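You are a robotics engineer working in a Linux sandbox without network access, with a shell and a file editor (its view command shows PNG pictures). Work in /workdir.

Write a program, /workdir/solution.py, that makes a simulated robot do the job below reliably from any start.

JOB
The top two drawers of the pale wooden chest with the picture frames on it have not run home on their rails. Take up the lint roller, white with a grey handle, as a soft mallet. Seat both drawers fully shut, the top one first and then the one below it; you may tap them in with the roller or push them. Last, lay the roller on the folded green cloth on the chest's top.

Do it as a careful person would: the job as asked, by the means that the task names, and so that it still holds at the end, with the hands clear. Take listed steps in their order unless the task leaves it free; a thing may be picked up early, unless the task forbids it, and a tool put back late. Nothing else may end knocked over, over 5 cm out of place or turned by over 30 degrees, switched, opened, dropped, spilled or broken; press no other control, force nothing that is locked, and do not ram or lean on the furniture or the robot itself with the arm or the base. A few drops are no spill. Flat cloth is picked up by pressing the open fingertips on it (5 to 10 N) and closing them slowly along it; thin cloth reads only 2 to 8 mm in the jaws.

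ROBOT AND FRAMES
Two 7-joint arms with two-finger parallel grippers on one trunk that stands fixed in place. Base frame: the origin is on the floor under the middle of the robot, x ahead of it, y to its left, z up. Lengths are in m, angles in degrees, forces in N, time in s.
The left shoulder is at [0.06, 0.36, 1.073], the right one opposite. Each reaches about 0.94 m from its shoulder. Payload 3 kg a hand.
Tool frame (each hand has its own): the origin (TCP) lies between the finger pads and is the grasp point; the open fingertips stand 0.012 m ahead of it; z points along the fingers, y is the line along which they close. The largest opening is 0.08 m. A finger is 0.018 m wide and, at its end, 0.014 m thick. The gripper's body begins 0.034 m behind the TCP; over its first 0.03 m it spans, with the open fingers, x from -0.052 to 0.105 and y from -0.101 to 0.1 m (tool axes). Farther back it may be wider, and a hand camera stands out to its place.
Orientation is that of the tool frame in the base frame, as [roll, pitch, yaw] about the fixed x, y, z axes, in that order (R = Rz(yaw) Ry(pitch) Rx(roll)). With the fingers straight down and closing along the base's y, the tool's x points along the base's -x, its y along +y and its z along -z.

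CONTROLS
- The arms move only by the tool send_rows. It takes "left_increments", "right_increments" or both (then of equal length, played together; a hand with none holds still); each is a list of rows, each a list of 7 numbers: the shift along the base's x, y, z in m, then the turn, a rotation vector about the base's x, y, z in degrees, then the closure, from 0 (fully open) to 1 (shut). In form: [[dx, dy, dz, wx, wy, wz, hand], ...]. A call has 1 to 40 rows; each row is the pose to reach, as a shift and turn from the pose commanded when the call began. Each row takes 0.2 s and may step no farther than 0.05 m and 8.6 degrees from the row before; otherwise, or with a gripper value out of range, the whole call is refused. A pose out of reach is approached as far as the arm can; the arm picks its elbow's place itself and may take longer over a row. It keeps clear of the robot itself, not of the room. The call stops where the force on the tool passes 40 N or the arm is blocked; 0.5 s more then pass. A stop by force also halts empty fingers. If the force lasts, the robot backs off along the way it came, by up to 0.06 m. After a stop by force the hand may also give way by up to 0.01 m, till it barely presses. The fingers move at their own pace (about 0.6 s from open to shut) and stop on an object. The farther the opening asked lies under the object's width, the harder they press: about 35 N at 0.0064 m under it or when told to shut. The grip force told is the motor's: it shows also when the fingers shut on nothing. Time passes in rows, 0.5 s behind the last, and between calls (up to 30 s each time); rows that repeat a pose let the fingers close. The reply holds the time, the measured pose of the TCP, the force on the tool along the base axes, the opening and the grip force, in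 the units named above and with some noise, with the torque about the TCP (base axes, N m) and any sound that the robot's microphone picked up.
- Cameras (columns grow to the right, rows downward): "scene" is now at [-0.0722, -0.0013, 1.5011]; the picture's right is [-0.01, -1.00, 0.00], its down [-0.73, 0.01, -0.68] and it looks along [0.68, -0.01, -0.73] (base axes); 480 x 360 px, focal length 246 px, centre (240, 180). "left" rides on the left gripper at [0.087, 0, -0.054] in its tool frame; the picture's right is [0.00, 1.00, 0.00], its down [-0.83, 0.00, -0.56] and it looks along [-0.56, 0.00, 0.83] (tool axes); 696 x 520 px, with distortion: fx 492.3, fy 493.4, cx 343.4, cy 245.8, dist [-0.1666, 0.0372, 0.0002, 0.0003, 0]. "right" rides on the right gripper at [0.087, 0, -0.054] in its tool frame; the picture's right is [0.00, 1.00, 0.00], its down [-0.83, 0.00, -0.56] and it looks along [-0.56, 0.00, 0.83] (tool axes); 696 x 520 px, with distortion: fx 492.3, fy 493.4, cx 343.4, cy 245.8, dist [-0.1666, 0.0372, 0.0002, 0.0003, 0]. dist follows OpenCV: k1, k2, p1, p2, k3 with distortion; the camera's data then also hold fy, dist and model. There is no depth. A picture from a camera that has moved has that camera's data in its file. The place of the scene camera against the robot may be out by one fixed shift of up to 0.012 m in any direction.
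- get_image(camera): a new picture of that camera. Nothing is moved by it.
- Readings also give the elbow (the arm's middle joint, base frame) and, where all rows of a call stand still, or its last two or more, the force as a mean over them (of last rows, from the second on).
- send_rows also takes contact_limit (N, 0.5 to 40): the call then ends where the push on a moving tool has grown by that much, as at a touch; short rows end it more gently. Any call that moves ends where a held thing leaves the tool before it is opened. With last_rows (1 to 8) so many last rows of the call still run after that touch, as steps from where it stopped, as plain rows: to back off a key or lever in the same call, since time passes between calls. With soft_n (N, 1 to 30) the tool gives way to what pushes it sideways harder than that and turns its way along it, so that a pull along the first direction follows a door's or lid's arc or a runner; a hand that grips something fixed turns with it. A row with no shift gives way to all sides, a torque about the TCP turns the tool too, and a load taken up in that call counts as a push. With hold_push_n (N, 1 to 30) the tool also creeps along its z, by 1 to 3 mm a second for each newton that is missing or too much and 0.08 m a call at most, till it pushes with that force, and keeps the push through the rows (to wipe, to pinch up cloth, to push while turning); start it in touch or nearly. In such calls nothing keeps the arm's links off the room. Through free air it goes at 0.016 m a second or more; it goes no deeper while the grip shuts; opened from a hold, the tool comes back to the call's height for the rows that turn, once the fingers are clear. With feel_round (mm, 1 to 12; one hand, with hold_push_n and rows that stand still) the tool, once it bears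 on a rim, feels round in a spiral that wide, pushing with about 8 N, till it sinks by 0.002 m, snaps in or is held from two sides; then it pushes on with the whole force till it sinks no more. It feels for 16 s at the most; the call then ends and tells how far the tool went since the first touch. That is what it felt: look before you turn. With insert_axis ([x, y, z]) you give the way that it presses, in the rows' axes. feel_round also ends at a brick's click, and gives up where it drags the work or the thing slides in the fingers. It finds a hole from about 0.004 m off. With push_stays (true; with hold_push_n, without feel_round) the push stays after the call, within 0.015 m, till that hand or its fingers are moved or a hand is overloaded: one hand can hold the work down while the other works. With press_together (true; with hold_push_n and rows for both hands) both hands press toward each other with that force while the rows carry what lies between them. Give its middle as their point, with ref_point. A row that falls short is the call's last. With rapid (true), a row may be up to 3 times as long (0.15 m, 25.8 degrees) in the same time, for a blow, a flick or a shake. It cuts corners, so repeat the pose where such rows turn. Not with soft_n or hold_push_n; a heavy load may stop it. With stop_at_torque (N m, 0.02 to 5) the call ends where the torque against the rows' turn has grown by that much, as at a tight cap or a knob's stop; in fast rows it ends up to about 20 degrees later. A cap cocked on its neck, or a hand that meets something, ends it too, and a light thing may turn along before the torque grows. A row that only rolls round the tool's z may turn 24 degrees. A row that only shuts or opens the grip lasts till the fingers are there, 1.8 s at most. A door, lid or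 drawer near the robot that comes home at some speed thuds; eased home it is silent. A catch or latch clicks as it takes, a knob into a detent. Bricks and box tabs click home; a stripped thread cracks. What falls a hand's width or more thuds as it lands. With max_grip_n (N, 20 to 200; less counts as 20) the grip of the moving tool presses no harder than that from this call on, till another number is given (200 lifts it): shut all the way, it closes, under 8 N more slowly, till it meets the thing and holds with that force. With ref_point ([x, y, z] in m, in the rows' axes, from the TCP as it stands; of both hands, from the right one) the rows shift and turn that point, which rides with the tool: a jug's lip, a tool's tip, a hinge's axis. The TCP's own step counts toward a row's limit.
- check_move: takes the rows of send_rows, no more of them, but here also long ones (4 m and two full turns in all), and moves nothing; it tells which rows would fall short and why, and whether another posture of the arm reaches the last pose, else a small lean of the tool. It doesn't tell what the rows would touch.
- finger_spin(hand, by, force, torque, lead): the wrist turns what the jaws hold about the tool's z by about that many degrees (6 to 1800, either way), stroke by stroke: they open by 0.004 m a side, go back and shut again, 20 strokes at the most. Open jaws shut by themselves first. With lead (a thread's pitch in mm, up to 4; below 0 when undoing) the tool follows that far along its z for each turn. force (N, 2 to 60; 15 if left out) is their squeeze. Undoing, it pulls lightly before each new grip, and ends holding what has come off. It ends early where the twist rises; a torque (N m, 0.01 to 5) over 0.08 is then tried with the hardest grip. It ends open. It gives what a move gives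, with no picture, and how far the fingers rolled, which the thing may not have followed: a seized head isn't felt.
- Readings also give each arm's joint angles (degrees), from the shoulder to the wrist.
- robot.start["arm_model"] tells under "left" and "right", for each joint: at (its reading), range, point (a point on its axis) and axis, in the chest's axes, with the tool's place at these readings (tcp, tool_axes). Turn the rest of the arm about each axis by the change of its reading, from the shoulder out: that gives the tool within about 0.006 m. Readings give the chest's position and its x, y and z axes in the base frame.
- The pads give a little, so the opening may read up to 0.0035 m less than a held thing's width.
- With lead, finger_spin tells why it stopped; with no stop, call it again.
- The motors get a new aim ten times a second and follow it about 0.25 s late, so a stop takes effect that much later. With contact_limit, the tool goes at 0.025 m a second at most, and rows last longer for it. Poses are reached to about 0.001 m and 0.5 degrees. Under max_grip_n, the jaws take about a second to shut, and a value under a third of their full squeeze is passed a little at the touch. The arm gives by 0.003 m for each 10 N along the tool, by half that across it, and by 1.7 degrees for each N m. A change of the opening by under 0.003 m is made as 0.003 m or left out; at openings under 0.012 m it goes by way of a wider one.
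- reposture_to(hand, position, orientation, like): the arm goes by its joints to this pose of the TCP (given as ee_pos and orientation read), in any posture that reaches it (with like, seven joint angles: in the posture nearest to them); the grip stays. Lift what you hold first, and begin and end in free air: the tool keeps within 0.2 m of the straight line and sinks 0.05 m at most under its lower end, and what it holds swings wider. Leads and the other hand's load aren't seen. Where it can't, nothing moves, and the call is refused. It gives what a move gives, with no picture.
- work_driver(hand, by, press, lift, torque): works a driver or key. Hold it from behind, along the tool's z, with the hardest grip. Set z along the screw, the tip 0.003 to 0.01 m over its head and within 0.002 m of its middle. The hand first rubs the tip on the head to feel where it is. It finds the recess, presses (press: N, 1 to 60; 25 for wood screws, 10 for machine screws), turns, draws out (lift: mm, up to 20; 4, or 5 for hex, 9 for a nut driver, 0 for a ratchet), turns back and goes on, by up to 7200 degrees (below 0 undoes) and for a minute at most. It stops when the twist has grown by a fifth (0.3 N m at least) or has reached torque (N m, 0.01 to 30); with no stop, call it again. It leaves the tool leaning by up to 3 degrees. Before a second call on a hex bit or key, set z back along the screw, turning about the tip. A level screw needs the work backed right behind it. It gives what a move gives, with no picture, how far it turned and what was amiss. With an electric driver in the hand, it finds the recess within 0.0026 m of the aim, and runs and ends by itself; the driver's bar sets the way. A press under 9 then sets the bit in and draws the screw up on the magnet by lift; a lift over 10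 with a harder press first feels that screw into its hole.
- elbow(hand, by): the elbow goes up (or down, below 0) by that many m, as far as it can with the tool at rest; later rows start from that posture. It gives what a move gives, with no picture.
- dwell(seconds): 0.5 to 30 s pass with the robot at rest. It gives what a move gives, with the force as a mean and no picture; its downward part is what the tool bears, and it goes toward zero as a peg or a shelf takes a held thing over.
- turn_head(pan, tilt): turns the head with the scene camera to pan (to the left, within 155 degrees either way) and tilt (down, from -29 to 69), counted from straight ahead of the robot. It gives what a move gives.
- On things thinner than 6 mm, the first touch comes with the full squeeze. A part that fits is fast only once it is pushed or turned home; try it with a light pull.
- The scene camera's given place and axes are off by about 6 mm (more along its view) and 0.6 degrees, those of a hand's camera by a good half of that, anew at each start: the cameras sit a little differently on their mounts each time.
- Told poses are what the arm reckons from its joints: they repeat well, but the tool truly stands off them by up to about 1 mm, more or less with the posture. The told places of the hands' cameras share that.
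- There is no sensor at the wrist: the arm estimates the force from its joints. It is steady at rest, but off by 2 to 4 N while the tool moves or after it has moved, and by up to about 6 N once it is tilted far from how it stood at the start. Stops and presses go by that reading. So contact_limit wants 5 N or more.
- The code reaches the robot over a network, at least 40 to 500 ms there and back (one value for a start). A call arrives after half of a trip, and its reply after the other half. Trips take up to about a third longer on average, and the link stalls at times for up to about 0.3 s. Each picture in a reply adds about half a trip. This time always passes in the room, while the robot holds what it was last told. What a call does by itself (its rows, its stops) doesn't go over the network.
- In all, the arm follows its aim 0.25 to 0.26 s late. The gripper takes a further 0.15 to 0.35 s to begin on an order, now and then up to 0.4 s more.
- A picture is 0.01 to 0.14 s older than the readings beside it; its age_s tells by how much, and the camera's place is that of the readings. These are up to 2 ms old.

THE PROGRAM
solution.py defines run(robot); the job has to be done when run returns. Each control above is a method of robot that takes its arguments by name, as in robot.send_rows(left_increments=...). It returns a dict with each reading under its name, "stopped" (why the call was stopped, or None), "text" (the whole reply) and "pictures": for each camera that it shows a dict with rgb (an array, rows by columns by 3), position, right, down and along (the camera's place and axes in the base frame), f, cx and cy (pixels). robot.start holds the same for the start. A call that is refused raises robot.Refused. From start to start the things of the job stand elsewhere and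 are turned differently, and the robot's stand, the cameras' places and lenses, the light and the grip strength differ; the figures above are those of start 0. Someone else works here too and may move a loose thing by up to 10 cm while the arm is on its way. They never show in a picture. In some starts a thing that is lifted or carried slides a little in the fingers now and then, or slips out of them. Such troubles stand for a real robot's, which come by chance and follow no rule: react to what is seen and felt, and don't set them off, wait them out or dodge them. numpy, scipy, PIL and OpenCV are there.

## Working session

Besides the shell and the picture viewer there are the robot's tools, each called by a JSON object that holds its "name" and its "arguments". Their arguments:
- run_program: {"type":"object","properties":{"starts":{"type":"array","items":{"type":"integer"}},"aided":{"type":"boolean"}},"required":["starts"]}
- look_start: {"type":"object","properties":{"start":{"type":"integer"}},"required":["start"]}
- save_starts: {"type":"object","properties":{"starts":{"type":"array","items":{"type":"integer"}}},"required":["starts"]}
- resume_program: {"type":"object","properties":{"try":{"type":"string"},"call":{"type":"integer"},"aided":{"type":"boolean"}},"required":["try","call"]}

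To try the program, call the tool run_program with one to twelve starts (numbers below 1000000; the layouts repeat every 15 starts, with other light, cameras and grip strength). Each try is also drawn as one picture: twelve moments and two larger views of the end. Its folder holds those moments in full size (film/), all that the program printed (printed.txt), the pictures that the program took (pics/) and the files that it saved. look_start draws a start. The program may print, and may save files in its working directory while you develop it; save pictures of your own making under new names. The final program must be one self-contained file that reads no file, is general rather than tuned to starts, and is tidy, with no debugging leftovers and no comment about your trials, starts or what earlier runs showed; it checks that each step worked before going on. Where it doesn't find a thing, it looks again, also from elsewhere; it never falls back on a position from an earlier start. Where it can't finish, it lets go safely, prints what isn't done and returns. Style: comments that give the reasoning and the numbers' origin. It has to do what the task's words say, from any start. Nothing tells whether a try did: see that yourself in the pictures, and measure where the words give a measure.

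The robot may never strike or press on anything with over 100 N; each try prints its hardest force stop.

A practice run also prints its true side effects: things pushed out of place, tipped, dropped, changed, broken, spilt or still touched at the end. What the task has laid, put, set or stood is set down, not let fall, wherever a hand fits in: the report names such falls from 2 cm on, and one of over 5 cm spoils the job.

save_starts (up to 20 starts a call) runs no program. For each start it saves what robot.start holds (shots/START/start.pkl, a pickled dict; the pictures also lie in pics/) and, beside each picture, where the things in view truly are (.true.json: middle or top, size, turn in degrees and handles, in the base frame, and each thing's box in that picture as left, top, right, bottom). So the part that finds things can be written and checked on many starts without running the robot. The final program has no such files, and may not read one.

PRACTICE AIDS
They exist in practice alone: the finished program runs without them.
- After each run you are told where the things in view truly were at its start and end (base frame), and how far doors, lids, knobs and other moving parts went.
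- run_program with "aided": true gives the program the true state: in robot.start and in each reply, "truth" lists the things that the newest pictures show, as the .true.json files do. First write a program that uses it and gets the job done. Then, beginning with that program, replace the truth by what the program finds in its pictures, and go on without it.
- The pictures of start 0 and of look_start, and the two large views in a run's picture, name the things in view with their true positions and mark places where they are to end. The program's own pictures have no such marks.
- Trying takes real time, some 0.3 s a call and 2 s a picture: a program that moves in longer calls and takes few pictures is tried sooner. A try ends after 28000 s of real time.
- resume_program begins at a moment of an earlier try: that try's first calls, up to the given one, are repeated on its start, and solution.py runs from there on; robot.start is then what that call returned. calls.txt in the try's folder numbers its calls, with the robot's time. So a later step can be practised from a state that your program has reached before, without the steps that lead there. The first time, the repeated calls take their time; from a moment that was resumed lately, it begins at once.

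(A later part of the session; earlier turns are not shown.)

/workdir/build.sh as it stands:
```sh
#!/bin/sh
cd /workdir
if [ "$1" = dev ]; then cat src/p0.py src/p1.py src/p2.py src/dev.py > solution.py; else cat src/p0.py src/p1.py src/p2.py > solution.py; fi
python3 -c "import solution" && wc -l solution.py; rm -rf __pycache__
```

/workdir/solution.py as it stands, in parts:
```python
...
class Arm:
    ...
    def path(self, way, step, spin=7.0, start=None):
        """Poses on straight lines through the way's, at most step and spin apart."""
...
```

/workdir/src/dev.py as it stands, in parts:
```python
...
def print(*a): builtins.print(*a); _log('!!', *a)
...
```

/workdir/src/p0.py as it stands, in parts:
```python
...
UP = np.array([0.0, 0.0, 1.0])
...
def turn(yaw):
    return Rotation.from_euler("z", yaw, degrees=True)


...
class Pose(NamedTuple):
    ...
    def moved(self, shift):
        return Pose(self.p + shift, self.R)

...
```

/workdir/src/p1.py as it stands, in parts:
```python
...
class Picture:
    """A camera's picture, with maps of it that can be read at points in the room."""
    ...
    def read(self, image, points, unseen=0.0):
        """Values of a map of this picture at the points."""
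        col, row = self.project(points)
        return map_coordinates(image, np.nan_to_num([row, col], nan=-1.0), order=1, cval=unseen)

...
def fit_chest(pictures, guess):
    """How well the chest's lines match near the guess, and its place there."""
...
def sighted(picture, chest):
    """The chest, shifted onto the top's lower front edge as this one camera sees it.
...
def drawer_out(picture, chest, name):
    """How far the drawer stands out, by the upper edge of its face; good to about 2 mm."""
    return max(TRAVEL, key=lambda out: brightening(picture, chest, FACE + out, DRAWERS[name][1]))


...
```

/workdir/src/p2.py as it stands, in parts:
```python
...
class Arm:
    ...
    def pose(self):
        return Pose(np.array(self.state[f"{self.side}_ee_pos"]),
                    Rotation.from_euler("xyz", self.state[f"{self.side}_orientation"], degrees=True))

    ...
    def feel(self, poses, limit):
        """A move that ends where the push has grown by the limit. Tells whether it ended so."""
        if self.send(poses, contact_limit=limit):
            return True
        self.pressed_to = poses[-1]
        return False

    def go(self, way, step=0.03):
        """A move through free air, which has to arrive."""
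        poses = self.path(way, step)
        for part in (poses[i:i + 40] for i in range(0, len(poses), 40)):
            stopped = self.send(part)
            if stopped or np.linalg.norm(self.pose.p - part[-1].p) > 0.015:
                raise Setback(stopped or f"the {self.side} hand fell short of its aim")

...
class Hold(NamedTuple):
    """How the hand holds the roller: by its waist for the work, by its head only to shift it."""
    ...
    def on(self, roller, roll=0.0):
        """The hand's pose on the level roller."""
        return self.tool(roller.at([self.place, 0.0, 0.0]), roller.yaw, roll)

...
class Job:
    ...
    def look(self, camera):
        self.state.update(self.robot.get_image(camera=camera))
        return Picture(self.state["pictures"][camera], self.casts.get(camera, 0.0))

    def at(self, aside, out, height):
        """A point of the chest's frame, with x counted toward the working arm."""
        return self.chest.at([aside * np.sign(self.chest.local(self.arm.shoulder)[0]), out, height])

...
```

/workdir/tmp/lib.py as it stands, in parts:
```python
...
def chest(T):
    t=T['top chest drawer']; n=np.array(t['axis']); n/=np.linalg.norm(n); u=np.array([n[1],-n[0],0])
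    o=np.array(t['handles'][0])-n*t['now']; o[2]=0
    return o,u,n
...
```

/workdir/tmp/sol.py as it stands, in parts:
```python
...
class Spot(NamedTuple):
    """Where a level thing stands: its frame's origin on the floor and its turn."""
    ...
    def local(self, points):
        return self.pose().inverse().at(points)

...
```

```bash
cd /workdir && cat src/p1.py
```

```text
# --------------------------------------------------------------------------- pictures

# A colour is told by its chroma, the logarithms of red and of blue over green, which shade
# leaves alone. These are medians over pictures in different light; each scatters by about 0.06.
TINTS = {"wood": (0.155, -0.32), "grey": (0.01, -0.02), "blue": (-0.23, 0.03),
         "pink": (0.28, -0.19), "green": (-0.45, -0.55)}


class Picture:
    """A camera's picture, with maps of it that can be read at points in the room."""

    def __init__(self, data, cast=0.0):
        self.data, self.cast = data, cast
        self.eye = np.array(data["position"], float)
        self.axes = np.array([data["right"], data["down"], data["along"]], float)
        log = np.log(cv2.GaussianBlur(np.float32(data["rgb"]), (0, 0), 0.8) + 10.0)   # 10 damps noise
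        self.light = log.mean(axis=2)
        self.chroma = log[..., ::2] - log[..., 1:2]

    def project(self, points):
        """Columns and rows of the points; NaN for those behind the camera."""
        d = self.data
        x, y, z = np.moveaxis((points - self.eye) @ self.axes.T, -1, 0)
        z = np.where(z > 0.005, z, np.nan)
        x, y = x / z, y / z
        r2 = np.minimum(x * x + y * y, 3.0)     # far outside, the lens model would fold back
        k1, k2, _, _, k3 = d.get("dist", np.zeros(5))   # the tangential part is under 0.5 px
        bend = 1.0 + r2 * (k1 + r2 * (k2 + r2 * k3))
        return d["f"] * bend * x + d["cx"], d.get("fy", d["f"]) * bend * y + d["cy"]

    def read(self, image, points, unseen=0.0):
        """Values of a map of this picture at the points."""
        col, row = self.project(points)
        return map_coordinates(image, np.nan_to_num([row, col], nan=-1.0), order=1, cval=unseen)

    def measure_cast(self, chest):
        """Takes the colour cast from the chest's top, if enough of that is in view."""
        top = on_top(chest, 0.01) + TOP * UP
        chroma = np.array([self.read(self.chroma[..., i], top, np.nan) for i in (0, 1)]).T
        chroma = chroma[np.isfinite(chroma[:, 0])]
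        if len(chroma) > len(top) / 4:
            # What lies on the wood is colder than it, so take the warmer half. Only about half
            # of the wood's shift is a cast; the rest is saturation, which leaves grey alone.
            warmer = chroma[np.argsort(chroma[:, 0] - chroma[:, 1])[len(chroma) // 2:]]
            self.cast = (np.median(warmer, axis=0) - TINTS["wood"]) / 2

    @cached_property
    def tints(self):
        """For each tint, a map of how surely (0 to 1) it is the one nearest to a pixel."""
        centres = np.float32(np.array(list(TINTS.values())) + self.cast)
        distances = ((self.chroma - centres[:, None, None]) ** 2).sum(axis=-1)
        return dict(zip(TINTS, softmax(-distances / 0.015, axis=0)))

    @cached_property
    def lines(self):
        return line_maps(self.light, 0.03)


def line_maps(light, faint):
    """Maps of three kinds of lines, as complex numbers: a normal's angle and a strength up to 1.

    "step" points to the brighter side. "edge" (a step either way) and "gap" (a thin dark
    line) hold twice the angle, so that both of their sides agree. Grain and clutter point
    everywhere and average out. A slope of `faint` a pixel is where noise ends.
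    """
    def slope(image):
        return np.nan_to_num(np.gradient(image, axis=1) + 1j * np.gradient(image, axis=0))

    def capped(field):
        return field / np.sqrt(np.abs(field) ** 2 + faint ** 2)

    first = slope(light)
    maps = {"step": capped(first), "edge": capped(first) ** 2, "gap": capped(slope(first))}
    return {kind: np.complex64(gaussian_filter(field, 0.8)) for kind, field in maps.items()}


def agreement(kind, field, direction):
    """How well a line map fits lines in this direction (a step is brighter a quarter turn on)."""
    normal = 1j * np.exp(1j * np.angle(direction))
    return (field * np.complex64(normal if kind == "step" else normal ** 2).conj()).real


# --------------------------------------------------------------------------- the chest

def outline(**kinds):
    """A model: for each kind of line, points 0.025 m apart on its lines and their directions."""
    model = {}
    for kind, lines in kinds.items():
        points, directions = [], []
        for a, b in np.array(lines, float):
            count = round(np.linalg.norm(b - a) / 0.025)
            points += [a + (b - a) * (i + 0.5) / count for i in range(count)]
            directions += [unit(b - a)] * count
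        model[kind] = np.array(points), np.array(directions)
    return model


def across(y, z):
    return (-HALF_WIDTH, y, z), (HALF_WIDTH, y, z)


def sides(start, end):
    return [((x, *start), (x, *end)) for x in (-HALF_WIDTH, HALF_WIDTH)]


# The light top ends at the dark inside of the drawer. The upper edge of a drawer's front is
# dark as well, and ends at its light face.
CARCASS = outline(
    step=[across(0.0, TOP)[::-1], across(0.0, TOP - BOARD)[::-1]],
    gap=[across(FACE, z) for z in LOWER_GAPS],
    edge=[across(-DEPTH, TOP), *sides((0.0, TOP), (-DEPTH, TOP)), *sides((FACE, 0.1), (FACE, 0.6))])
FRONTS = [outline(step=[across(FACE, high)], edge=sides((FACE, low), (FACE, high)))
          for low, high in DRAWERS.values()]
TRAVEL = np.arange(-0.006, 0.1, 0.001)  # how far out a drawer is looked for


def line_match(pictures, spot, model, out=0.0):
    """The summed strength of the pictures' lines that lie along the model's."""
    total = 0.0
    for kind, (points, directions) in model.items():
        points = points + [0.0, out, 0.0]
        ends = spot.at(points), spot.at(points + 0.002 * directions)
        for picture in pictures:
            cols, rows = picture.project(np.array(ends))
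            # Rows grow downward, which mirrors the picture against the plan: hence the minus.
            direction = -np.nan_to_num(cols[1] - cols[0] + 1j * (rows[1] - rows[0]))
            total += agreement(kind, picture.read(picture.lines[kind], ends[0]), direction).sum()
    return total


def chest_guesses(pictures, cloth):
    """The best few places for a chest that has the cloth on its top, out of all turns.

    Each level line of the model is compared with the pictures as projected onto its own
    height, so moving the chest only shifts these maps against each other.
    """
    cell, half = 0.008, 80              # 80 cells reach from the origin to any corner
    span = cell * np.arange(-2 * half, 2 * half)
    xs, ys = np.meshgrid(cloth.x + span, cloth.y + span)
    origins = np.stack([xs, ys, 0 * xs], axis=-1)[half:-half, half:-half]
    # A cell is about a 70th of the distance; finer detail than that would only alias.
    soft = [cv2.GaussianBlur(p.light, (0, 0), p.data["f"] / 250) for p in pictures]

    @cache
    def maps(z):
        plane = np.stack([xs, ys, 0 * xs + z], axis=-1)
        views = [line_maps(p.read(light, plane, np.nan), 0.06) for p, light in zip(pictures, soft)]
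        return {kind: sum(view[kind] for view in views) for kind in views[0]}

    def match(model, yaw):
        total = 0.0
        for kind, parts in model.items():
            for point, (dx, dy, dz) in zip(*(turn(yaw).apply(part) for part in parts)):
                if abs(dz) < 0.5:
                    col, row = half + np.rint(point[:2] / cell).astype(int)
                    window = maps(round(point[2], 3))[kind][row:row + 2 * half, col:col + 2 * half]
                    total = total + agreement(kind, window, dx + 1j * dy)
        return total

    peaks = []
    for yaw in np.arange(0.0, 360.0, 2.0):
        shifts = np.rint(np.outer(TRAVEL[::8], turn(yaw).apply([0, -1, 0])[1::-1]) / cell).astype(int)
        fronts = sum(match(front, yaw) for front in FRONTS)
        total = match(CARCASS, yaw) + np.max([np.roll(fronts, s, axis=(0, 1)) for s in shifts], axis=0)
        x, y, _ = np.moveaxis((cloth.pose().p - origins) @ turn(yaw).as_matrix(), -1, 0)
        holds_cloth = (np.abs(x) < HALF_WIDTH - 0.04) & (np.abs(y + DEPTH / 2) < DEPTH / 2 - 0.04)
        # Seen edge-on, all lines of the front would fit a single upright in the room.
        faces_robot = -origins @ turn(yaw).apply([0, 1, 0]) > 0.15
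        total[~(holds_cloth & faces_robot)] = -np.inf
        best = np.unravel_index(total.argmax(), total.shape)
        peaks.append((total[best], Spot(*origins[best][:2], yaw)))
    return [spot for _, spot in sorted(peaks, reverse=True)[:4]]


def fit_chest(pictures, guess):
    """How well the chest's lines match near the guess, and its place there."""
    def score(spot, outs):
        return line_match(pictures, spot, CARCASS) + sum(
            line_match(pictures, spot, front, out) for front, out in zip(FRONTS, outs))

    # The lines are thin and have parallel neighbours, so a climb alone would stick: first try
    # all shifts across the front, then all travels of the drawers, then all shifts along it.
    spot = max((guess.shifted(0.0, y, yaw) for y in np.arange(-0.03, 0.03, 0.002) for yaw in (-1, 0, 1)),
               key=lambda spot: line_match(pictures, spot, CARCASS))
    outs = [max(TRAVEL, key=lambda out: line_match(pictures, spot, front, out)) for front in FRONTS]
    spot = max((spot.shifted(x, 0.0, 0.0) for x in np.arange(-0.09, 0.09, 0.002)),
               key=lambda spot: score(spot, outs))
    best, match = climb(lambda k: score(Spot(*k[:3]), k[3:]), [*spot, *outs], [0.003, 0.003, 0.5, 0.003, 0.003])
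    return match, Spot(*best[:3])


def brightening(picture, chest, y, z):
    """How much brighter the picture gets outward over a line across the chest's front.

    Plain brightness places an edge without bias, and the median ignores an arm in the way.
    """
    line = block((-0.28, 0.28), y, z, 0.01)
    inner, outer = (np.exp(picture.read(picture.light, chest.at(line + [0.0, by, 0.0]))) for by in (-0.002, 0.002))
    return np.median(outer - inner)


def sighted(picture, chest):
    """The chest, shifted onto the top's lower front edge as this one camera sees it.

    Drawers that are measured against that are free of the error in the camera's mounting. The
    fit of all lines may have taken the board's upper edge for the lower, 0.025 m off in a slanting
    view; but within 0.07 m no other line darkens by a quarter as much as the lower edge.
    """
    shifts = product(np.arange(-0.045, 0.045, 0.0005), np.arange(-1, 1.01, 0.2))
    return min((chest.shifted(0.0, y, yaw) for y, yaw in shifts),
               key=lambda spot: brightening(picture, spot, 0.0, TOP - BOARD))


def drawer_out(picture, chest, name):
    """How far the drawer stands out, by the upper edge of its face; good to about 2 mm."""
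    return max(TRAVEL, key=lambda out: brightening(picture, chest, FACE + out, DRAWERS[name][1]))


# --------------------------------------------------------------------------- the loose things

def rims(width, height, offsets):
    """Points on the outlines of a level rectangle that is grown by each of the offsets."""
    square = block((-1, 1), (-1, 1), 0, 0.34)
    square = square[np.abs(square).max(axis=1) == 1]
    return np.vstack([square * [width / 2 + by, height / 2 + by, 0.0] for by in offsets])


def frame_marks(name):
    width, height, _, border = FRAMES[name]
    upright = Pose(TOP * UP, tilt(90.0 - FRAME_LEAN, 0.0))
    inside, edge, outside = (
        upright.at(rims(width, height, border * np.array(offsets)) + [0.0, height / 2, 0.0])
        for offsets in ((-1.2, -1.8), (-0.2, -0.7), (0.3, 1.0)))
    if name == "beige":                 # its border is like the wood, but its picture is white
        return [("grey", 1.0, inside), ("grey", -1.0, edge), ("wood", -0.5, inside), ("blue", -0.5, inside)]
    return [(name, 1.0, edge), (name, -1.0, outside)]


def roller_marks(height):
    head, handle = (0.02, 0.1), (-0.095, -0.015)
    beside = [block(xs, side * y, height, 0.02) for xs, y in ((head, 0.042), (handle, 0.027))
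              for side in (-1, 1)]
    return [("grey", 0.5, block(head, (-0.016, 0.016), height, 0.02)),
            ("grey", 0.5, block(handle, 0.0, height, 0.02)),
            ("grey", -1.0, np.vstack([*beside, [(-0.125, 0.0, height), (0.135, 0.0, height)]]))]


# Marks say which tint is wanted (weight > 0) or unwanted at which points of a thing's frame.
# A perfect match in one picture scores 1; what is hidden or out of view scores 0.
# The cloth's sides are green too, so from any side its green is centred on its mid height.
CLOTH_INSIDE, CLOTH_OUTSIDE = (rims(CLOTH_SIDE, CLOTH_SIDE, offsets) + (TOP + CLOTH_TOP) / 2 * UP
                               for offsets in ((-0.004, -0.015, -0.04), (0.008, 0.02, 0.04)))
CLOTH_MARKS = [("green", 1.0, CLOTH_INSIDE), ("wood", -0.5, CLOTH_INSIDE), ("green", -1.0, CLOTH_OUTSIDE)]


def tint_match(pictures, marks, origins, yaw):
    """The marks' score at each of the origins, summed over the pictures."""
    return sum(weight * p.read(p.tints[tint], origins[:, None] + turn(yaw).apply(points)).mean(axis=1)
               for tint, weight, points in marks for p in pictures)


def scan(pictures, marks, origins, yaws):
    """The spot where the marks fit best, and its score."""
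    scores = np.array([tint_match(pictures, marks, origins, yaw) for yaw in yaws])
    i, j = np.unravel_index(scores.argmax(), scores.shape)
    best, score = climb(lambda k: tint_match(pictures, marks, np.array([[*k[:2], 0.0]]), k[2])[0],
                        [*origins[j, :2], yaws[i]], [0.008, 0.008, 6.0])
    return Spot(*best), score


def on_top(chest, step):
    return chest.at(block((-HALF_WIDTH, HALF_WIDTH), (-DEPTH, 0.0), 0.0, step))


def find_cloth(pictures, origins):
    cloth, score = scan(pictures, CLOTH_MARKS, origins, range(0, 90, 30))
    return cloth if score > 0.5 else None


def find_frames(pictures, chest):
    """The frames in view, each by the middle of its lower front edge. They face into the room."""
    yaws = chest.yaw + np.arange(90, 271, 20)
    found = {name: scan(pictures, frame_marks(name), on_top(chest, 0.015), yaws) for name in FRAMES}
    # A frame scores about 0.4 or more in each of three pictures; other pale things stay under 0.5 in all.
    return {name: spot for name, (spot, score) in found.items() if score > 0.5}


def silhouette(picture, roller):
    """The mask of the pixels that the roller covers at this pose."""
    xs, widths = np.array(PROFILE).T[:, :, None]
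    heights = np.where(widths < HEAD_RADIUS, np.minimum(widths, HANDLE_HEIGHT / 2), widths)
    around = np.linspace(0.0, 2 * np.pi, 24, endpoint=False)
    points = np.stack(np.broadcast_arrays(xs, widths * np.cos(around), heights * np.sin(around)), axis=-1)
    rings = np.stack(picture.project(points @ roller.R.as_matrix().T + roller.p), axis=-1)
    mask = np.zeros(picture.light.shape, np.uint8)
    for pair in np.concatenate([rings[:-1], rings[1:]], axis=1):
        if np.abs(pair).max() < 4000:   # else it lies beside or behind the camera
            cv2.fillConvexPoly(mask, cv2.convexHull(np.int32(pair * 16)), 1, shift=4)
    return mask


def fit_outline(picture, pose_of, guesses, steps):
    """The values for which the roller's pose fits best, and the share of its outline that shows.

    The map is the grey less its own blur. So only the contrast at the outline counts, and
    grey things behind the roller cannot draw it toward them.
    """
    def sharp(image):                   # the blur spans about 4 mm on the roller
        return image - cv2.GaussianBlur(image, (0, 0), 0.004 * picture.data["f"] / distance)

    def score(values):
        mask = silhouette(picture, pose_of(*values))
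        return cv2.mean(contrast, mask)[0] * cv2.countNonZero(mask)

    distance = np.linalg.norm(pose_of(*guesses[0]).p - picture.eye)
    contrast = sharp(picture.tints["grey"])
    best = max(guesses, key=score)
    for _ in range(2):                  # the second climb mends a simplex that collapsed early
        best, match = climb(score, best, steps)
    mask = np.float32(silhouette(picture, pose_of(*best)))
    return best, match / max((mask * sharp(mask)).sum(), 1.0)


def fit_roller(picture, guess):
    """The lying roller's pose near the guess, and the share of its outline that shows there."""
    def lying(*spot):
        return Spot(*spot).pose(guess.p[2])

    spot, share = fit_outline(picture, lying, [(*guess.p[:2], guess.yaw)], [0.004, 0.004, 2.0])
    return lying(*spot), share


def fit_droop(picture, waist, yaw):
    """How far the head of the roller that is held there hangs down, and the share that shows."""
    def held(droop, slide, rise, far):  # rise and far take up the errors of the camera
        R = turn(yaw) * tilt(0.0, -droop)
        return Pose(waist + far * unit(waist - picture.eye) + R.apply([slide - WAIST, 0.0, rise]), R)

    # The hand's body stops the roller about 15 degrees up or 55 down, and the head 0.023 m back.
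    guesses = list(product(range(-15, 56, 4), (-0.015, 0.0, 0.015), np.linspace(-0.015, 0.015, 5), (0.0, 0.025)))
    (droop, *_), share = fit_outline(picture, held, guesses, [2.0, 0.003, 0.003, 0.015])
    return droop, share


def handle_width(picture):
    """How many columns the handle fills in the picture of the hand that holds it."""
    return np.count_nonzero(np.median(picture.tints["grey"], axis=0) > 0.5)


def over_cloth(cloth, point, margin=0.0):
    return np.abs(cloth.local(point)[:2]).max() < CLOTH_SIDE / 2 - margin


def find_roller(picture, chest, cloth):
    """The pose of the roller on the chest's top, or on the cloth if its head lies over that."""
    guess, score = scan([picture], roller_marks(TOP + HEAD_RADIUS), on_top(chest, 0.01), range(0, 360, 10))
    roller = guess.pose(TOP + HEAD_RADIUS)
    if over_cloth(cloth, roller.at(HEAD)):      # then it is higher, and nearer along the same ray
        ray = picture.eye - roller.p
        roller = roller.moved(ray / ray[2] * (CLOTH_TOP - TOP))
    roller, share = fit_roller(picture, roller)
    # The roller scores near 1 and shows over half of its outline; other grey things show less.
    return roller if score > 0.6 and share > 0.35 else None
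```

```bash
cd /workdir && cat src/dev.py tmp/harness.py; ls runs | tail -30; ls runs/032_start521 runs/032_start521/*/ | head -80; cat runs/032_start521/calls.txt | cut -c1-200; cat runs/032_start521/printed.txt
```

```text
# ---- development logging (not part of the final program)
import pickle, builtins, time, traceback
def _log(*a): builtins.print(*a, file=open('log.txt', 'a'))
_pics = []
def _fmt(v):
    if isinstance(v, Pose): return f'P({np.round(v.p,3).tolist()},{v.yaw:.0f})'
    if isinstance(v, Spot): return f'S({v.x:.3f},{v.y:.3f},{v.yaw:.1f})'
    if isinstance(v, Hold): return str(tuple(v))
    if isinstance(v, (float, np.floating)): return f'{v:.4f}'
    if isinstance(v, dict): return '{' + ', '.join(f'{k}:{_fmt(x)}' for k, x in v.items()) + '}'
    if isinstance(v, (list, tuple)): return '[' + ', '.join(map(_fmt, v[:4])) + ']'
    return str(v)[:100]
def _trace(owner, name, show=True):
    f = owner[name] if isinstance(owner, dict) else getattr(owner, name)
    def g(*a, **k):
        if not show: _log('>', name, *[x for x in a if isinstance(x, str)])
        t = time.process_time(); r = f(*a, **k)
        if show: _log('  ', name, *[x for x in a if isinstance(x, str)], '->', _fmt(r), f'{time.process_time()-t:.1f}s')
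        return r
    if isinstance(owner, dict): owner[name] = g
    else: setattr(owner, name, g)
for _n in ('find_cloth', 'fit_chest', 'find_frames', 'fit_roller', 'fit_droop', 'handle_width', 'drawer_out'): _trace(globals(), _n)
for _n in ('survey', 'take', 'show', 'push', 'park', 'line_up', 'lay', 'set_down', 'withdraw', 'shift'): _trace(Job, _n, False)
for _n in ('plan_grasp', 'first_in_reach'): _trace(Job, _n)
_send, _look, _run, _layings = Arm.send, Job.look, run, Job.layings
def _s(self, poses, **o):
    r = _send(self, poses, **o); st = self.state; s = self.side
    _log(f"     {s[0]} t{st['time']} n{len(poses)} {o.get('contact_limit','')} p {st[s+'_ee_pos']} e {np.round((self.pose.p-poses[-1].p)*1000).astype(int).tolist()} F {st[s+'_force']} gap {self.gap} q7 {st[s+'_joint angles'][6]} rot {(self.pose.R*poses[-1].R.inv()).magnitude()*57.3:.0f} elb {np.round(st[s+'_elbow'],2).tolist()}", (r or '')[:60])
    return r
def _l(self, cam):
    p = _look(self, cam); _pics.append((cam, p.data, {k: v for k, v in self.state.items() if k not in ('pictures', 'arm_model')})); _log('     pic', len(_pics) - 1, cam)
    for t in self.state.get('truth', []):
        if t['name'] == 'lint roller':
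            h = self.arm.pose.inverse().at(np.array(t['centre'])); g = np.array(t['handles'][0]) - t['centre']
            _log('       TRUE roller', t['centre'], t['yaw'], 'pitch', round(np.degrees(np.arctan2(g[2], np.hypot(*g[:2]))), 1), 'in hand', np.round(h * 1000))
    return p
def _ly(self, hold):
    r = _layings(self, hold); _log('   layings', _fmt(list(hold)), len(r), r and f'{r[0][0]:.2f}'); return r
Arm.send, Job.look, Job.layings = _s, _l, _ly
def print(*a): builtins.print(*a); _log('!!', *a)
def run(robot):
    try: _run(robot)
    finally: pickle.dump(_pics, open('pics.pkl', 'wb'))
import re,sys
L=open(f'/workdir/runs/{sys.argv[1]}/log.txt').read()
ch=re.findall(r'fit_chest -> \[\S+ S(\(.*?\))',L)[-1]; cl=re.findall(r'find_cloth -> S(\(.*?\))',L)[1]
fr=', '.join(f'"{a}": Spot{b}' for a,b in re.findall(r'(\w+):S(\(.*?\))',re.findall(r'find_frames.*',L)[0]))
open('/workdir/solution.py','a').write(f'''
_init = Job.__init__
def _i(self, robot):
    robot.start.setdefault("arm_model", pickle.load(open("/workdir/shots/8/start.pkl","rb"))["arm_model"]) if "arm_model" not in robot.start else None
    _init(self, robot); self.watcher, self.arm = self.arms; self.arm.closure = SHUT
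    self.chest, self.cloth, self.frames, self.hold = Spot{ch}, Spot{cl}, {{{fr}}}, Hold(0, 0)
    self.front = sighted(self.look("left"), self.chest)
Job.__init__ = _i
''')
029_start414
029_start415
029_start418
030_start416
030_start417
030_start419
030_start426
030_start427
030_start428
030_start433
030_start437
030_start442
030_start448
030_start456
030_start458
031_start428
032_start510
032_start511
032_start512
032_start513
032_start514
032_start515
032_start516
032_start517
032_start518
032_start521
032_start523
032_start524
033_start512
034_start521
runs/032_start521:
calls.txt
film
film.png
pics
printed.txt
solution.py

runs/032_start521/film/:
00_0s.png
01_6s.png
02_11s.png
03_13s.png
04_20s.png
05_26s.png
06_33s.png
07_38s.png
08_42s.png
09_46s.png
10_50s.png
11_50s.png

runs/032_start521/pics/:
000_left.json
000_left.png
000_right.json
000_right.png
000_scene.json
000_scene.png
006_left.json
006_left.png
007_right.json
007_right.png
011_right.json
011_right.png
012_left.json
012_left.png
013_scene.json
013_scene.png
014_left.json
014_left.png
018_right.json
018_right.png
021_right.json
021_right.png
030_right.json
030_right.png
031_left.json
031_left.png
032_scene.json
032_scene.png
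035_right.json
035_right.png
036_left.json
036_left.png
037_scene.json
037_scene.png
040_right.json
040_right.png
041_left.json
041_left.png
042_scene.json
042_scene.png
045_right.json
045_right.png
046_left.json
046_left.png
047_scene.json
047_scene.png
1 6.0 s check_move
2 8.1 s send_rows
3 8.2 s check_move
4 9.4 s send_rows
5 9.6 s get_image
6 9.8 s get_image
7 11.4 s check_move
8 12.3 s send_rows
9 12.4 s get_image
10 12.6 s get_image
11 12.8 s get_image
12 14.6 s get_image
13 17.4 s check_move
14 20.3 s send_rows
15 20.4 s get_image
16 26.1 s send_rows
17 26.2 s get_image
18 28.2 s send_rows
19 30.8 s send_rows
20 33.2 s send_rows
21 33.4 s check_move
22 35.8 s send_rows
23 36.0 s check_move
24 37.8 s send_rows
25 38.0 s get_image
26 38.2 s get_image
27 38.4 s get_image
28 39.2 s check_move
29 41.2 s send_rows
30 41.4 s get_image
31 41.6 s get_image
32 41.8 s get_image
33 42.5 s check_move
34 45.8 s send_rows
35 45.9 s get_image
36 46.1 s get_image
37 46.4 s get_image
38 47.1 s check_move
39 49.4 s send_rows
40 49.5 s get_image
41 49.7 s get_image
42 49.9 s get_image
Setback: stopped in row 10 (right hand): the held thing left the tool; the commanded pose is now the measured one.
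Stopped, because the roller and the cloth were not both found on the chest. Not done: shutting the top drawer, shutting the second drawer, laying the roller on the cloth.
```

View /workdir/runs/032_start521/film.png

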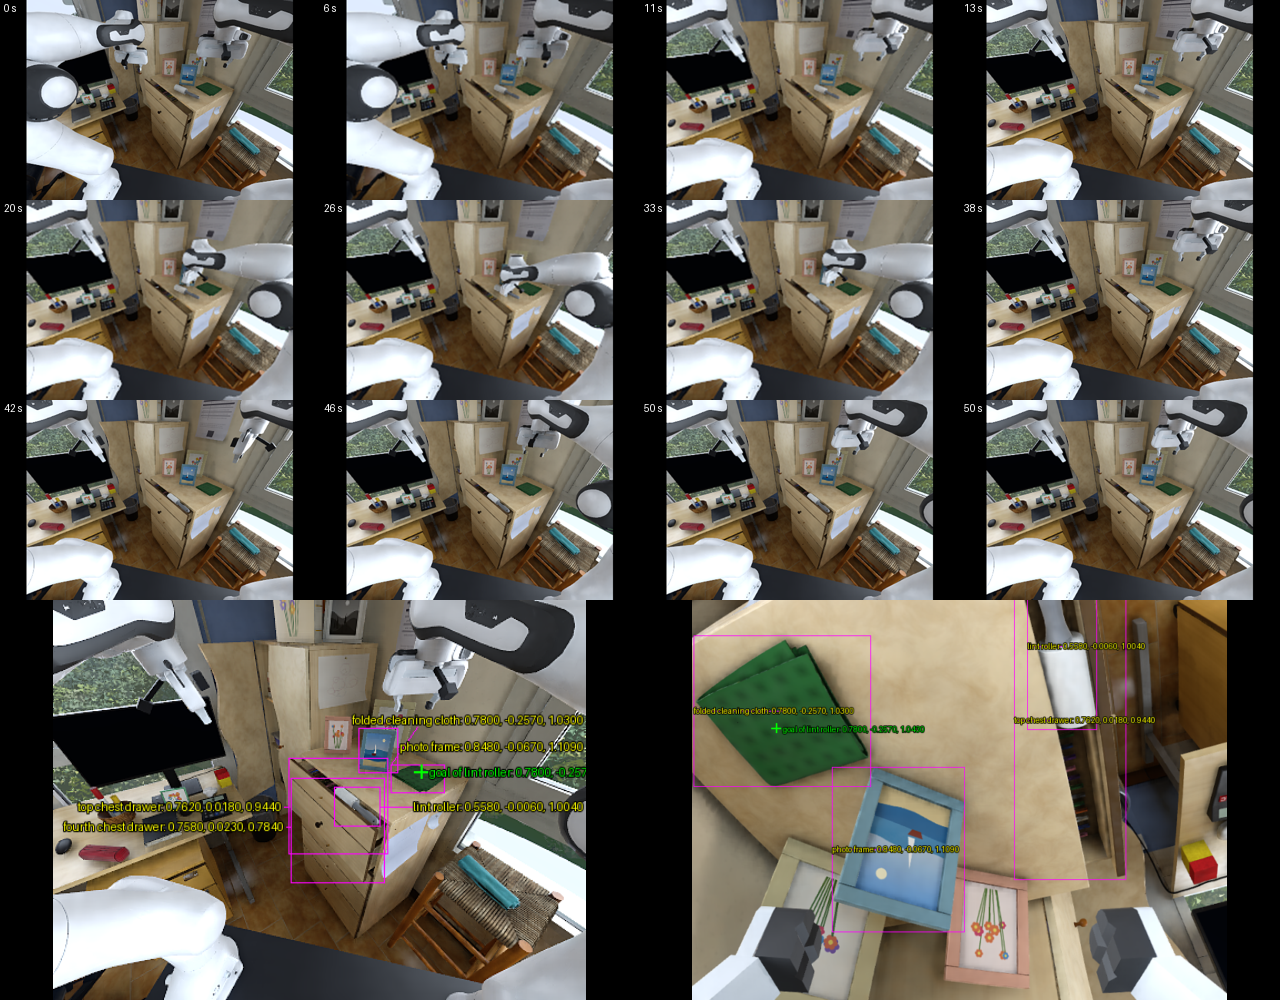

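```bash
cd /workdir && python3 -c "
from PIL import Image
import glob
fs=['018_right','021_right','030_right','031_left','035_right','040_right']
W,H=696,520
im=Image.new('RGB',(W*3,H*2))
for i,f in enumerate(fs):
    im.paste(Image.open(f'runs/032_start521/pics/{f}.png'),((i%3)*W,(i//3)*H))
im.resize((1566,780)).save('tmp/a521.png')
"; sed -n 275,306p src/p2.py
```

```text
    # ----------------------------------------------------------------------- planning

    def crowding(self, body, way):
        """A cost for passing the frames or the wall nearer than 0.03 m; 6 at a touch."""
        points = np.vstack([pose.at(body) for pose in self.arm.path(way, 0.04, 20.0, start=way[0])])
        gaps = [self.chest.local(points)[:, 1].min() + DEPTH]
        for name, spot in self.frames.items():
            width, height, depth, _ = FRAMES[name]
            x, y, z = (spot.local(points) - TOP * UP).T
            before = z * np.tan(np.radians(FRAME_LEAN)) - y
            beyond = np.array([np.abs(x) - width / 2, np.maximum(before, y - depth), z - height])
            gaps.append((np.linalg.norm(beyond.clip(min=0.0), axis=0) + beyond.max(axis=0).clip(max=0.0)).min())
        return 200.0 * sum(max(0.03 - gap, 0.0) for gap in gaps)

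    def turning_place(self, R, height=CARRY):
        """Over the chest's near front corner, where the roller can be swung round freely."""
        return Pose(self.at(0.23, 0.10, height), R)

    def way_up(self, pose):
        """From among the things on the top to above them, drawing in to stay within reach."""
        rise = np.clip(TOP + 0.11 - pose.p[2], 0.0, 0.06)   # along the fingers, till they are off the roller
        return [pose.moved(-rise * pose.R.apply(UP)),
                pose.moved((CLEAR - pose.p[2]) * UP + 0.1 * self.arm.homeward(pose.p))]

    def way_down(self, grasp):
        """From above the things on the top to a grasp; the last 0.09 m go straight down."""
        return [self.way_up(grasp)[1], grasp.moved(0.09 * UP), grasp]

    def showing_place(self, height):
        """Before the fronts and clear of open drawers, upright, with the roller side-on."""
        along = heading(self.at(-1.0, 0.0, 0.0) - self.at(0.0, 0.0, 0.0))
        return Pose(self.at(0.2, 0.24, height), turn(along) * FINGERS_DOWN)
```

View /workdir/tmp/a521.png

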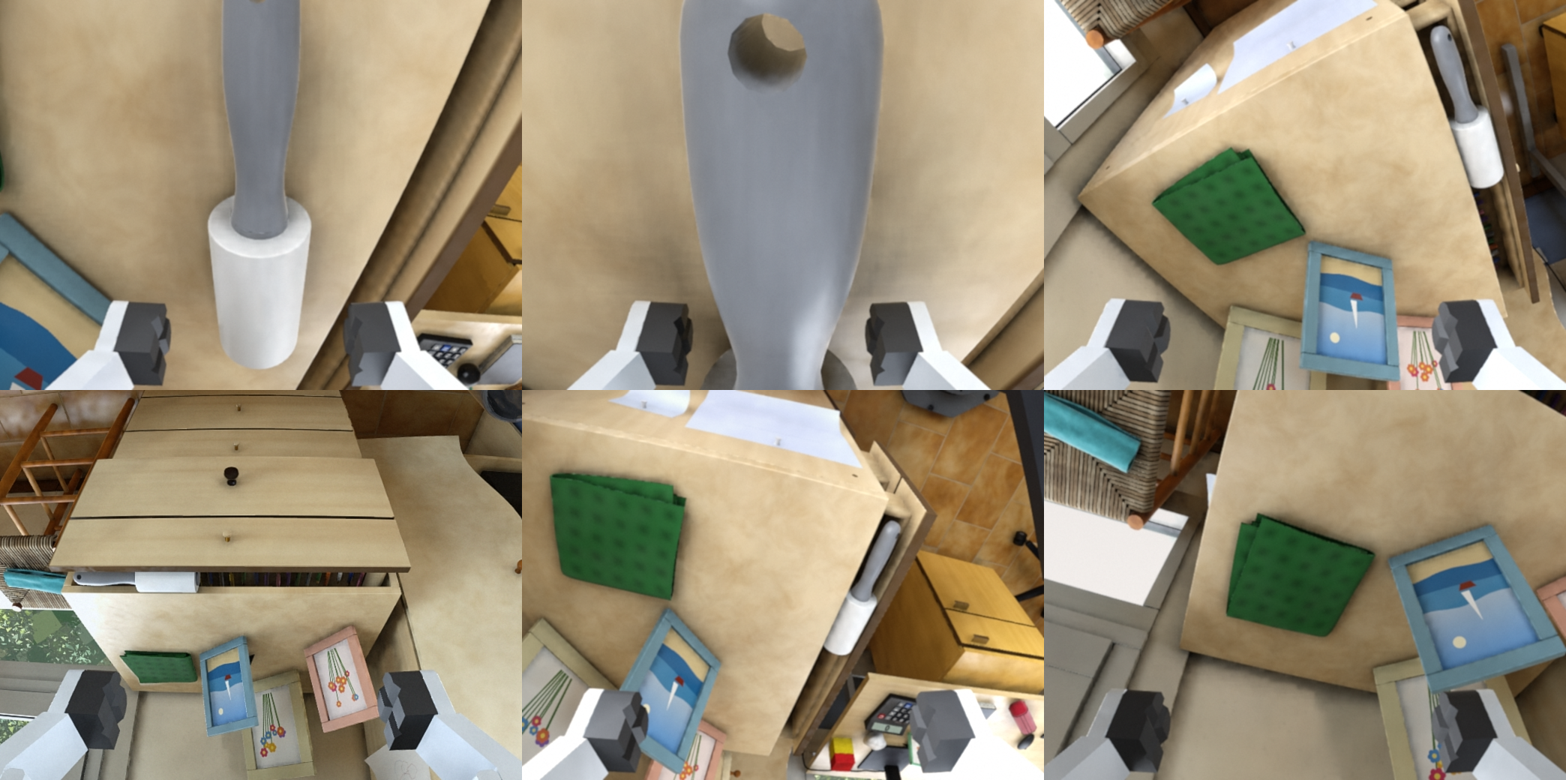

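```bash
cd /workdir && cat > tmp/t40.py <<'E'
import sys,json,pickle,glob
sys.path.insert(0,'/workdir')
from solution import *
from PIL import Image
def load(run,f):
    d=json.load(open(f'/workdir/runs/{run}/pics/{f}.json'))
    d['rgb']=np.array(Image.open(f'/workdir/runs/{run}/pics/{f}.png').convert('RGB'))
    return d
run='032_start521'
d=load(run,'031_left'); print({k:v for k,v in d.items() if k!='rgb'})
E
python3 tmp/t40.py; ls shots; ls shots/11 shots/11/pics; cat shots/11/pics/000_scene.true.json | head -c 2500
```

```text
{'position': [0.3559, 0.4892, 1.3796], 'right': [0.7054, 0.7088, -0.0006], 'down': [0.436, -0.4332, 0.7889], 'along': [0.5588, -0.5568, -0.6146], 'f': 492.3, 'cx': 343.4, 'cy': 245.8, 'fy': 493.4, 'dist': [-0.1666, 0.0372, 0.0002, 0.0003, 0], 'model': 'radial', 'age_s': 0.119}
0
1
10
11
12
13
14
15
16
17
18
19
2
20
21
22
23
24
25
26
27
28
29
3
30
31
32
33
34
35
36
37
4
43
5
58
6
7
8
9
shots/11:
pics
start.pkl

shots/11/pics:
000_left.json
000_left.png
000_left.true.json
000_right.json
000_right.png
000_right.true.json
000_scene.json
000_scene.png
000_scene.true.json
{"time_s": 0.0, "things": [{"name": "lint roller", "centre": [0.657, -0.063, 1.046], "size": [0.217, 0.051, 0.051], "yaw": 56.0, "tilt": 0, "foot_top_z": [1.02, 1.071], "handles": [[0.625, -0.11, 1.046]], "box": [192, 113, 255, 139]}, {"name": "top chest drawer", "centre": [0.762, 0.018, 0.944], "handles": [[0.633, 0.148, 0.959]], "moves": "slides", "axis": [-0.71, 0.71, 0.0], "now": 0.05, "shut_open": [0.0, 0.36], "box": [111, 114, 248, 206]}, {"name": "fourth chest drawer", "centre": [0.758, 0.023, 0.784], "handles": [[0.626, 0.155, 0.805]], "moves": "slides", "axis": [-0.71, 0.71, 0.0], "now": 0.05, "shut_open": [0.0, 0.36], "box": [121, 140, 247, 239]}, {"name": "folded cleaning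 cloth", "centre": [0.78, -0.257, 1.03], "size": [0.161, 0.168, 0.02], "yaw": -45.0, "tilt": 0, "foot_top_z": [1.019, 1.041], "box": [241, 97, 296, 127]}, {"name": "photo frame", "centre": [0.848, -0.067, 1.109], "size": [0.135, 0.089, 0.178], "yaw": -93.0, "tilt": 0, "foot_top_z": [1.02, 1.198], "box": [198, 60, 238, 113]}]}
```

```bash
cd /workdir && cat >> tmp/t40.py <<'E'
import os
for s in range(15):
    T=json.load(open(f'/workdir/shots/{s}/pics/000_scene.true.json'))['things']
    print(s,[(t['name'][:6],t.get('now')) for t in T if 'now' in t])
pics=[Picture(load(run,f)) for f in ('031_left','030_right','035_right')]
m,ch=fit_chest(pics,Spot(0.61,0.02,45))
print(m,ch)
ch=Spot(*np.mean([sighted(p,ch) for p in pics[:2]],axis=0)); print(ch)
print('roller local',ch.local(np.array([0.558,-0.006,1.004])), 'out',drawer_out(pics[0],sighted(pics[0],ch),'top'))
# ortho views
xs,ys=np.meshgrid(np.arange(-0.35,0.35,0.0007),np.arange(-0.03,0.11,0.0007))
ims=[]
for p in pics:
  for z in (1.02,1.004):
    P=ch.at(np.stack([xs,ys,0*xs+z],-1).reshape(-1,3))
    im=np.stack([p.read(np.float32(p.data['rgb'][...,c]),P).reshape(xs.shape) for c in range(3)],-1).astype(np.uint8).copy()
    for y in (0,0.025,0.05,0.075):
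        r=int((y+0.03)/0.0007); im[r,::6]=(255,0,0)
    ims.append(im)
Image.fromarray(np.vstack(ims)).save('/workdir/tmp/a.png')
E
python3 tmp/t40.py
```

```text
{'position': [0.3559, 0.4892, 1.3796], 'right': [0.7054, 0.7088, -0.0006], 'down': [0.436, -0.4332, 0.7889], 'along': [0.5588, -0.5568, -0.6146], 'f': 492.3, 'cx': 343.4, 'cy': 245.8, 'fy': 493.4, 'dist': [-0.1666, 0.0372, 0.0002, 0.0003, 0], 'model': 'radial', 'age_s': 0.119}
0 [('top ch', 0.05), ('fourth', 0.05)]
1 [('top ch', 0.05), ('fourth', 0.05)]
2 [('top ch', 0.05), ('fourth', 0.05)]
3 [('top ch', 0.05), ('fourth', 0.05)]
4 [('top ch', 0.05), ('fourth', 0.05)]
5 [('top ch', 0.05), ('fourth', 0.05), ('window', 0.0)]
6 [('top ch', 0.05), ('fourth', 0.05)]
7 [('top ch', 0.05), ('fourth', 0.05)]
8 [('top ch', 0.05), ('fourth', 0.05)]
9 [('top ch', 0.05), ('fourth', 0.05)]
10 [('top ch', 0.05), ('fourth', 0.05)]
11 [('top ch', 0.05), ('fourth', 0.05)]
12 [('top ch', 0.05), ('fourth', 0.05)]
13 [('top ch', 0.05), ('fourth', 0.05)]
14 [('top ch', 0.05), ('fourth', 0.05), ('window', 0.0)]
158.92706298828125 Spot(x=np.float64(0.679965435984213), y=np.float64(0.07656407932277817), yaw=np.float64(44.92318544148087))
Spot(x=np.float64(0.6771408033790147), y=np.float64(0.07939629588329235), yaw=np.float64(45.02318544148087))
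roller local [-0.1446199   0.02391949  1.004     ] out 0.05
```

View /workdir/tmp/a.png

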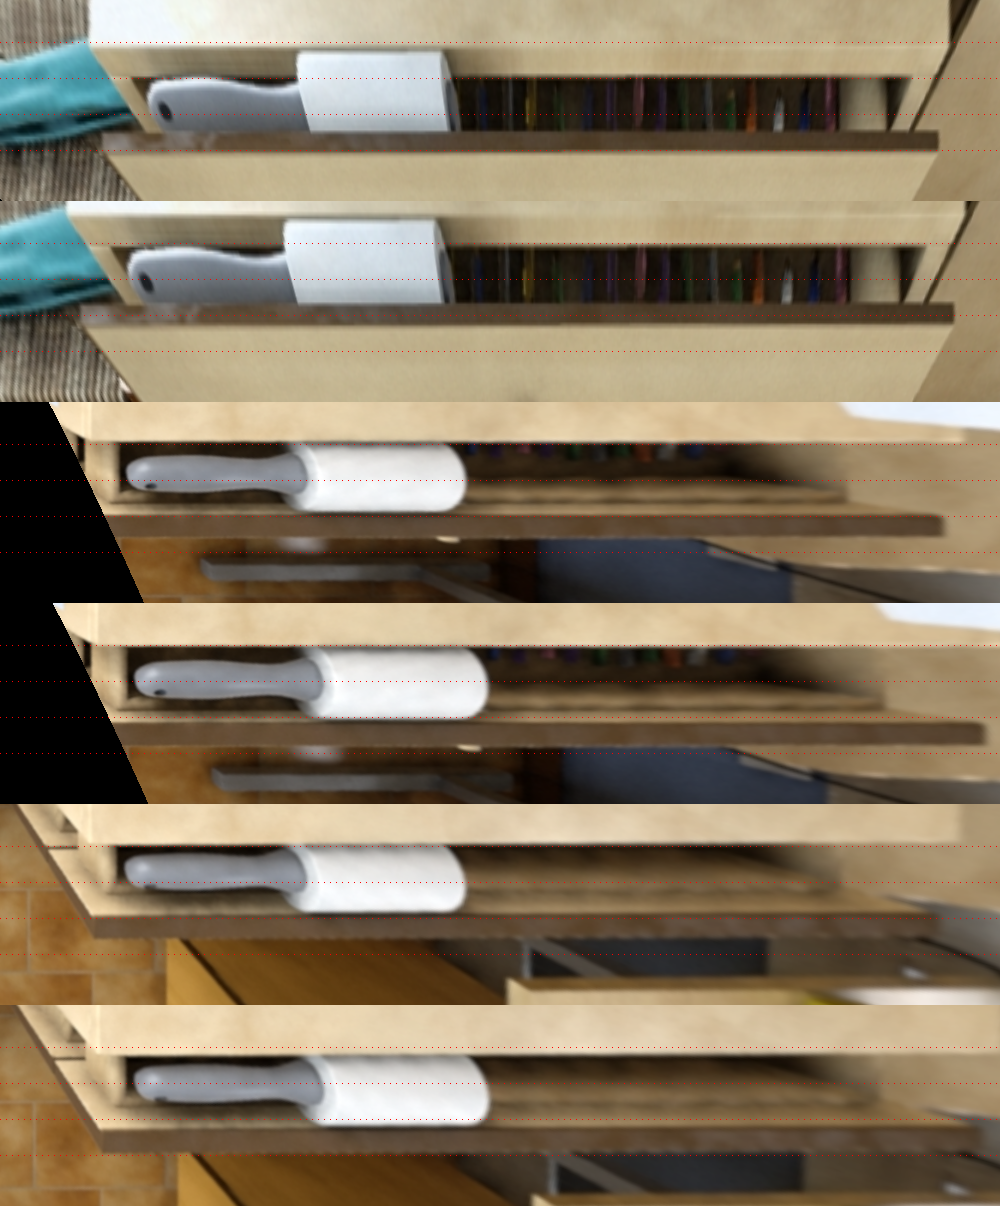

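```bash
cd /workdir && cat src/p0.py src/p1.py src/p2.py > solution.py && cat >> solution.py <<'E'

import pickle
def run(robot):
    st = pickle.load(open("/workdir/shots/11/start.pkl", "rb"))
    for k in ("arm_model", "chest position"):
        if k not in robot.start: robot.start[k] = st[k]
    job = Job(robot); job.watcher, job.arm = job.arms
    job.state.update(robot.dwell(seconds=0.5))
    job.chest = Spot(0.67714, 0.0794, 45.0)
    arm = job.arm
    def truth():
        job.look("right")
        return [(t["name"][:6], t["centre"], t.get("now"), t.get("yaw"), t.get("handles")) for t in job.state.get("truth", []) if t["name"][:3] in ("lin", "top")]
    roller = Pose(np.array([0.558, -0.006, 1.004]), turn(45.0))
    hold = Hold()
    g = hold.on(roller)
    arm.closure = 1 - 0.026 / 0.08
    arm.go([g.moved(0.22 * UP), g.moved(0.09 * UP)])
    print(truth())
    out = turn(45).apply([0, 1, 0])
    for opening, dy in ((0.026, 0.0), (0.026, 0.003), (0.026, 0.006), (0.023, 0.001)):
        arm.closure = 1 - opening / 0.08
        gg = g.moved(dy * out)
        arm.go([gg.moved(0.045 * UP)] * 4)
        s = arm.feel(arm.path([gg], 0.002), 10.0)
        print(opening, dy, s, "gap", arm.gap, np.round(job.chest.local(arm.pose.p), 4), job.state["right_force"], truth()[:1])
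        arm.go([gg.moved(0.045 * UP)], 0.01)
    print(truth())
E

```

```text
(no output)
```

{"name": "resume_program", "arguments": {"try": "032_start521", "call": 39, "aided": true}}

```text
start 521: the program ran to its end; ended at 80 s after 20 calls; force stops 0; side effects: none; picture: runs/035_start521/film.png
truly, at the start (base frame, m): lint roller middle [0.657, -0.063, 1.046], turned 56.0 degrees; top chest drawer middle [0.762, 0.018, 0.944], slid to 0.05 (shut 0.0, open 0.36); fourth chest drawer middle [0.758, 0.023, 0.784], slid to 0.05 (shut 0.0, open 0.36); folded cleaning cloth middle [0.78, -0.257, 1.03], turned -45.0 degrees; photo frame middle [0.848, -0.067, 1.109], turned -93.0 degrees; colouring pencil middle [0.732, 0.082, 0.931], turned -136.0 degrees; colouring pencil middle [0.753, 0.094, 0.931], turned -134.0 degrees; colouring pencil middle [0.803, 0.137, 0.931], turned -134.0 degrees; colouring pencil middle [0.817, 0.153, 0.931], turned -136.0 degrees; colouring pencil middle [0.828, 0.172, 0.931], turned -136.0 degrees; colouring pencil middle [0.779, 0.1, 0.931], turned -134.0 degrees; colouring pencil middle [0.839, 0.19, 0.931], turned -136.0 degrees; colouring pencil middle [0.709, 0.04, 0.931], turned -135.0 degrees; colouring pencil middle [0.688, 0.028, 0.931], turned -135.0 degrees; colouring pencil middle [0.728, 0.05, 0.931], turned -134.0 degrees
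truly, at the end (base frame, m): lint roller middle [0.558, -0.006, 1.004], turned 45.0 degrees; top chest drawer middle [0.762, 0.018, 0.944], slid to 0.0501 (shut 0.0, open 0.36); fourth chest drawer middle [0.758, 0.023, 0.784], slid to 0.05 (shut 0.0, open 0.36); folded cleaning cloth middle [0.78, -0.257, 1.03], turned -45.0 degrees; colouring pencil middle [0.675, 0.009, 0.931], turned -136.0 degrees; colouring pencil middle [0.688, 0.028, 0.931], turned -135.0 degrees; colouring pencil middle [0.709, 0.04, 0.931], turned -135.0 degrees; colouring pencil middle [0.728, 0.05, 0.931], turned -134.0 degrees; colouring pencil middle [0.732, 0.082, 0.931], turned -136.0 degrees; colouring pencil middle [0.753, 0.094, 0.931], turned -134.0 degrees; colouring pencil middle [0.779, 0.1, 0.931], turned -134.0 degrees; photo frame middle [0.848, -0.067, 1.109], turned -93.0 degrees; colouring pencil middle [0.801, 0.111, 0.931], turned -134.0 degrees; pinned note middle [0.57, -0.229, 0.815], its own corners [[0.472, -0.164, 0.698], [0.65, -0.325, 0.701], [0.654, -0.309, 0.939], [0.484, -0.139, 0.931]], 10% lying open; colouring pencil middle [0.803, 0.138, 0.931], turned -134.0 degrees; colouring pencil middle [0.817, 0.153, 0.931], turned -136.0 degrees
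truly, parts that move: top chest drawer slides from 0 (shut) to 360 (open) mm: 50 at the start, 50 to 50.1 on the way, 50.1 at the end; fourth chest drawer slides from 0 (shut) to 360 (open) mm: 50 at the start, 50 to 50 on the way, 50 at the end; window handle turns from 0 (shut) to 90 (open) degrees: 0 at the start, 0 to 0 on the way, 0 at the end
[('lint r', [0.558, -0.006, 1.004], None, 45.0, [[0.518, -0.046, 1.004]]), ('top ch', [0.762, 0.018, 0.944], 0.0501, None, [[0.633, 0.148, 0.959]])]
0.026 0.0 True gap 0.0262 [-0.1679  0.0244  1.0323] [-0.7, -1.2, 2.0] [('lint r', [0.558, -0.006, 1.004], None, 45.0, [[0.518, -0.046, 1.004]])]
0.026 0.003 True gap 0.0262 [-0.1672  0.0269  1.0272] [-2.5, 0.1, 0.1] [('lint r', [0.558, -0.006, 1.004], None, 45.0, [[0.518, -0.046, 1.004]])]
0.026 0.006 True gap 0.0262 [-0.1675  0.03    1.0274] [0.3, -1.4, 0.5] [('lint r', [0.558, -0.006, 1.004], None, 45.0, [[0.518, -0.046, 1.004]])]
0.023 0.001 True gap 0.0231 [-0.1675  0.0254  1.0272] [-0.5, -0.7, 1.0] [('lint r', [0.558, -0.006, 1.004], None, 45.0, [[0.518, -0.046, 1.004]])]
[('lint r', [0.558, -0.006, 1.004], None, 45.0, [[0.518, -0.046, 1.004]]), ('top ch', [0.762, 0.018, 0.944], 0.0501, None, [[0.633, 0.148, 0.959]])]
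```

```bash
cd /workdir && ./build.sh && cmp solution.py tmp/solution_032.py && echo same
```

```text
1114 solution.py
same
```

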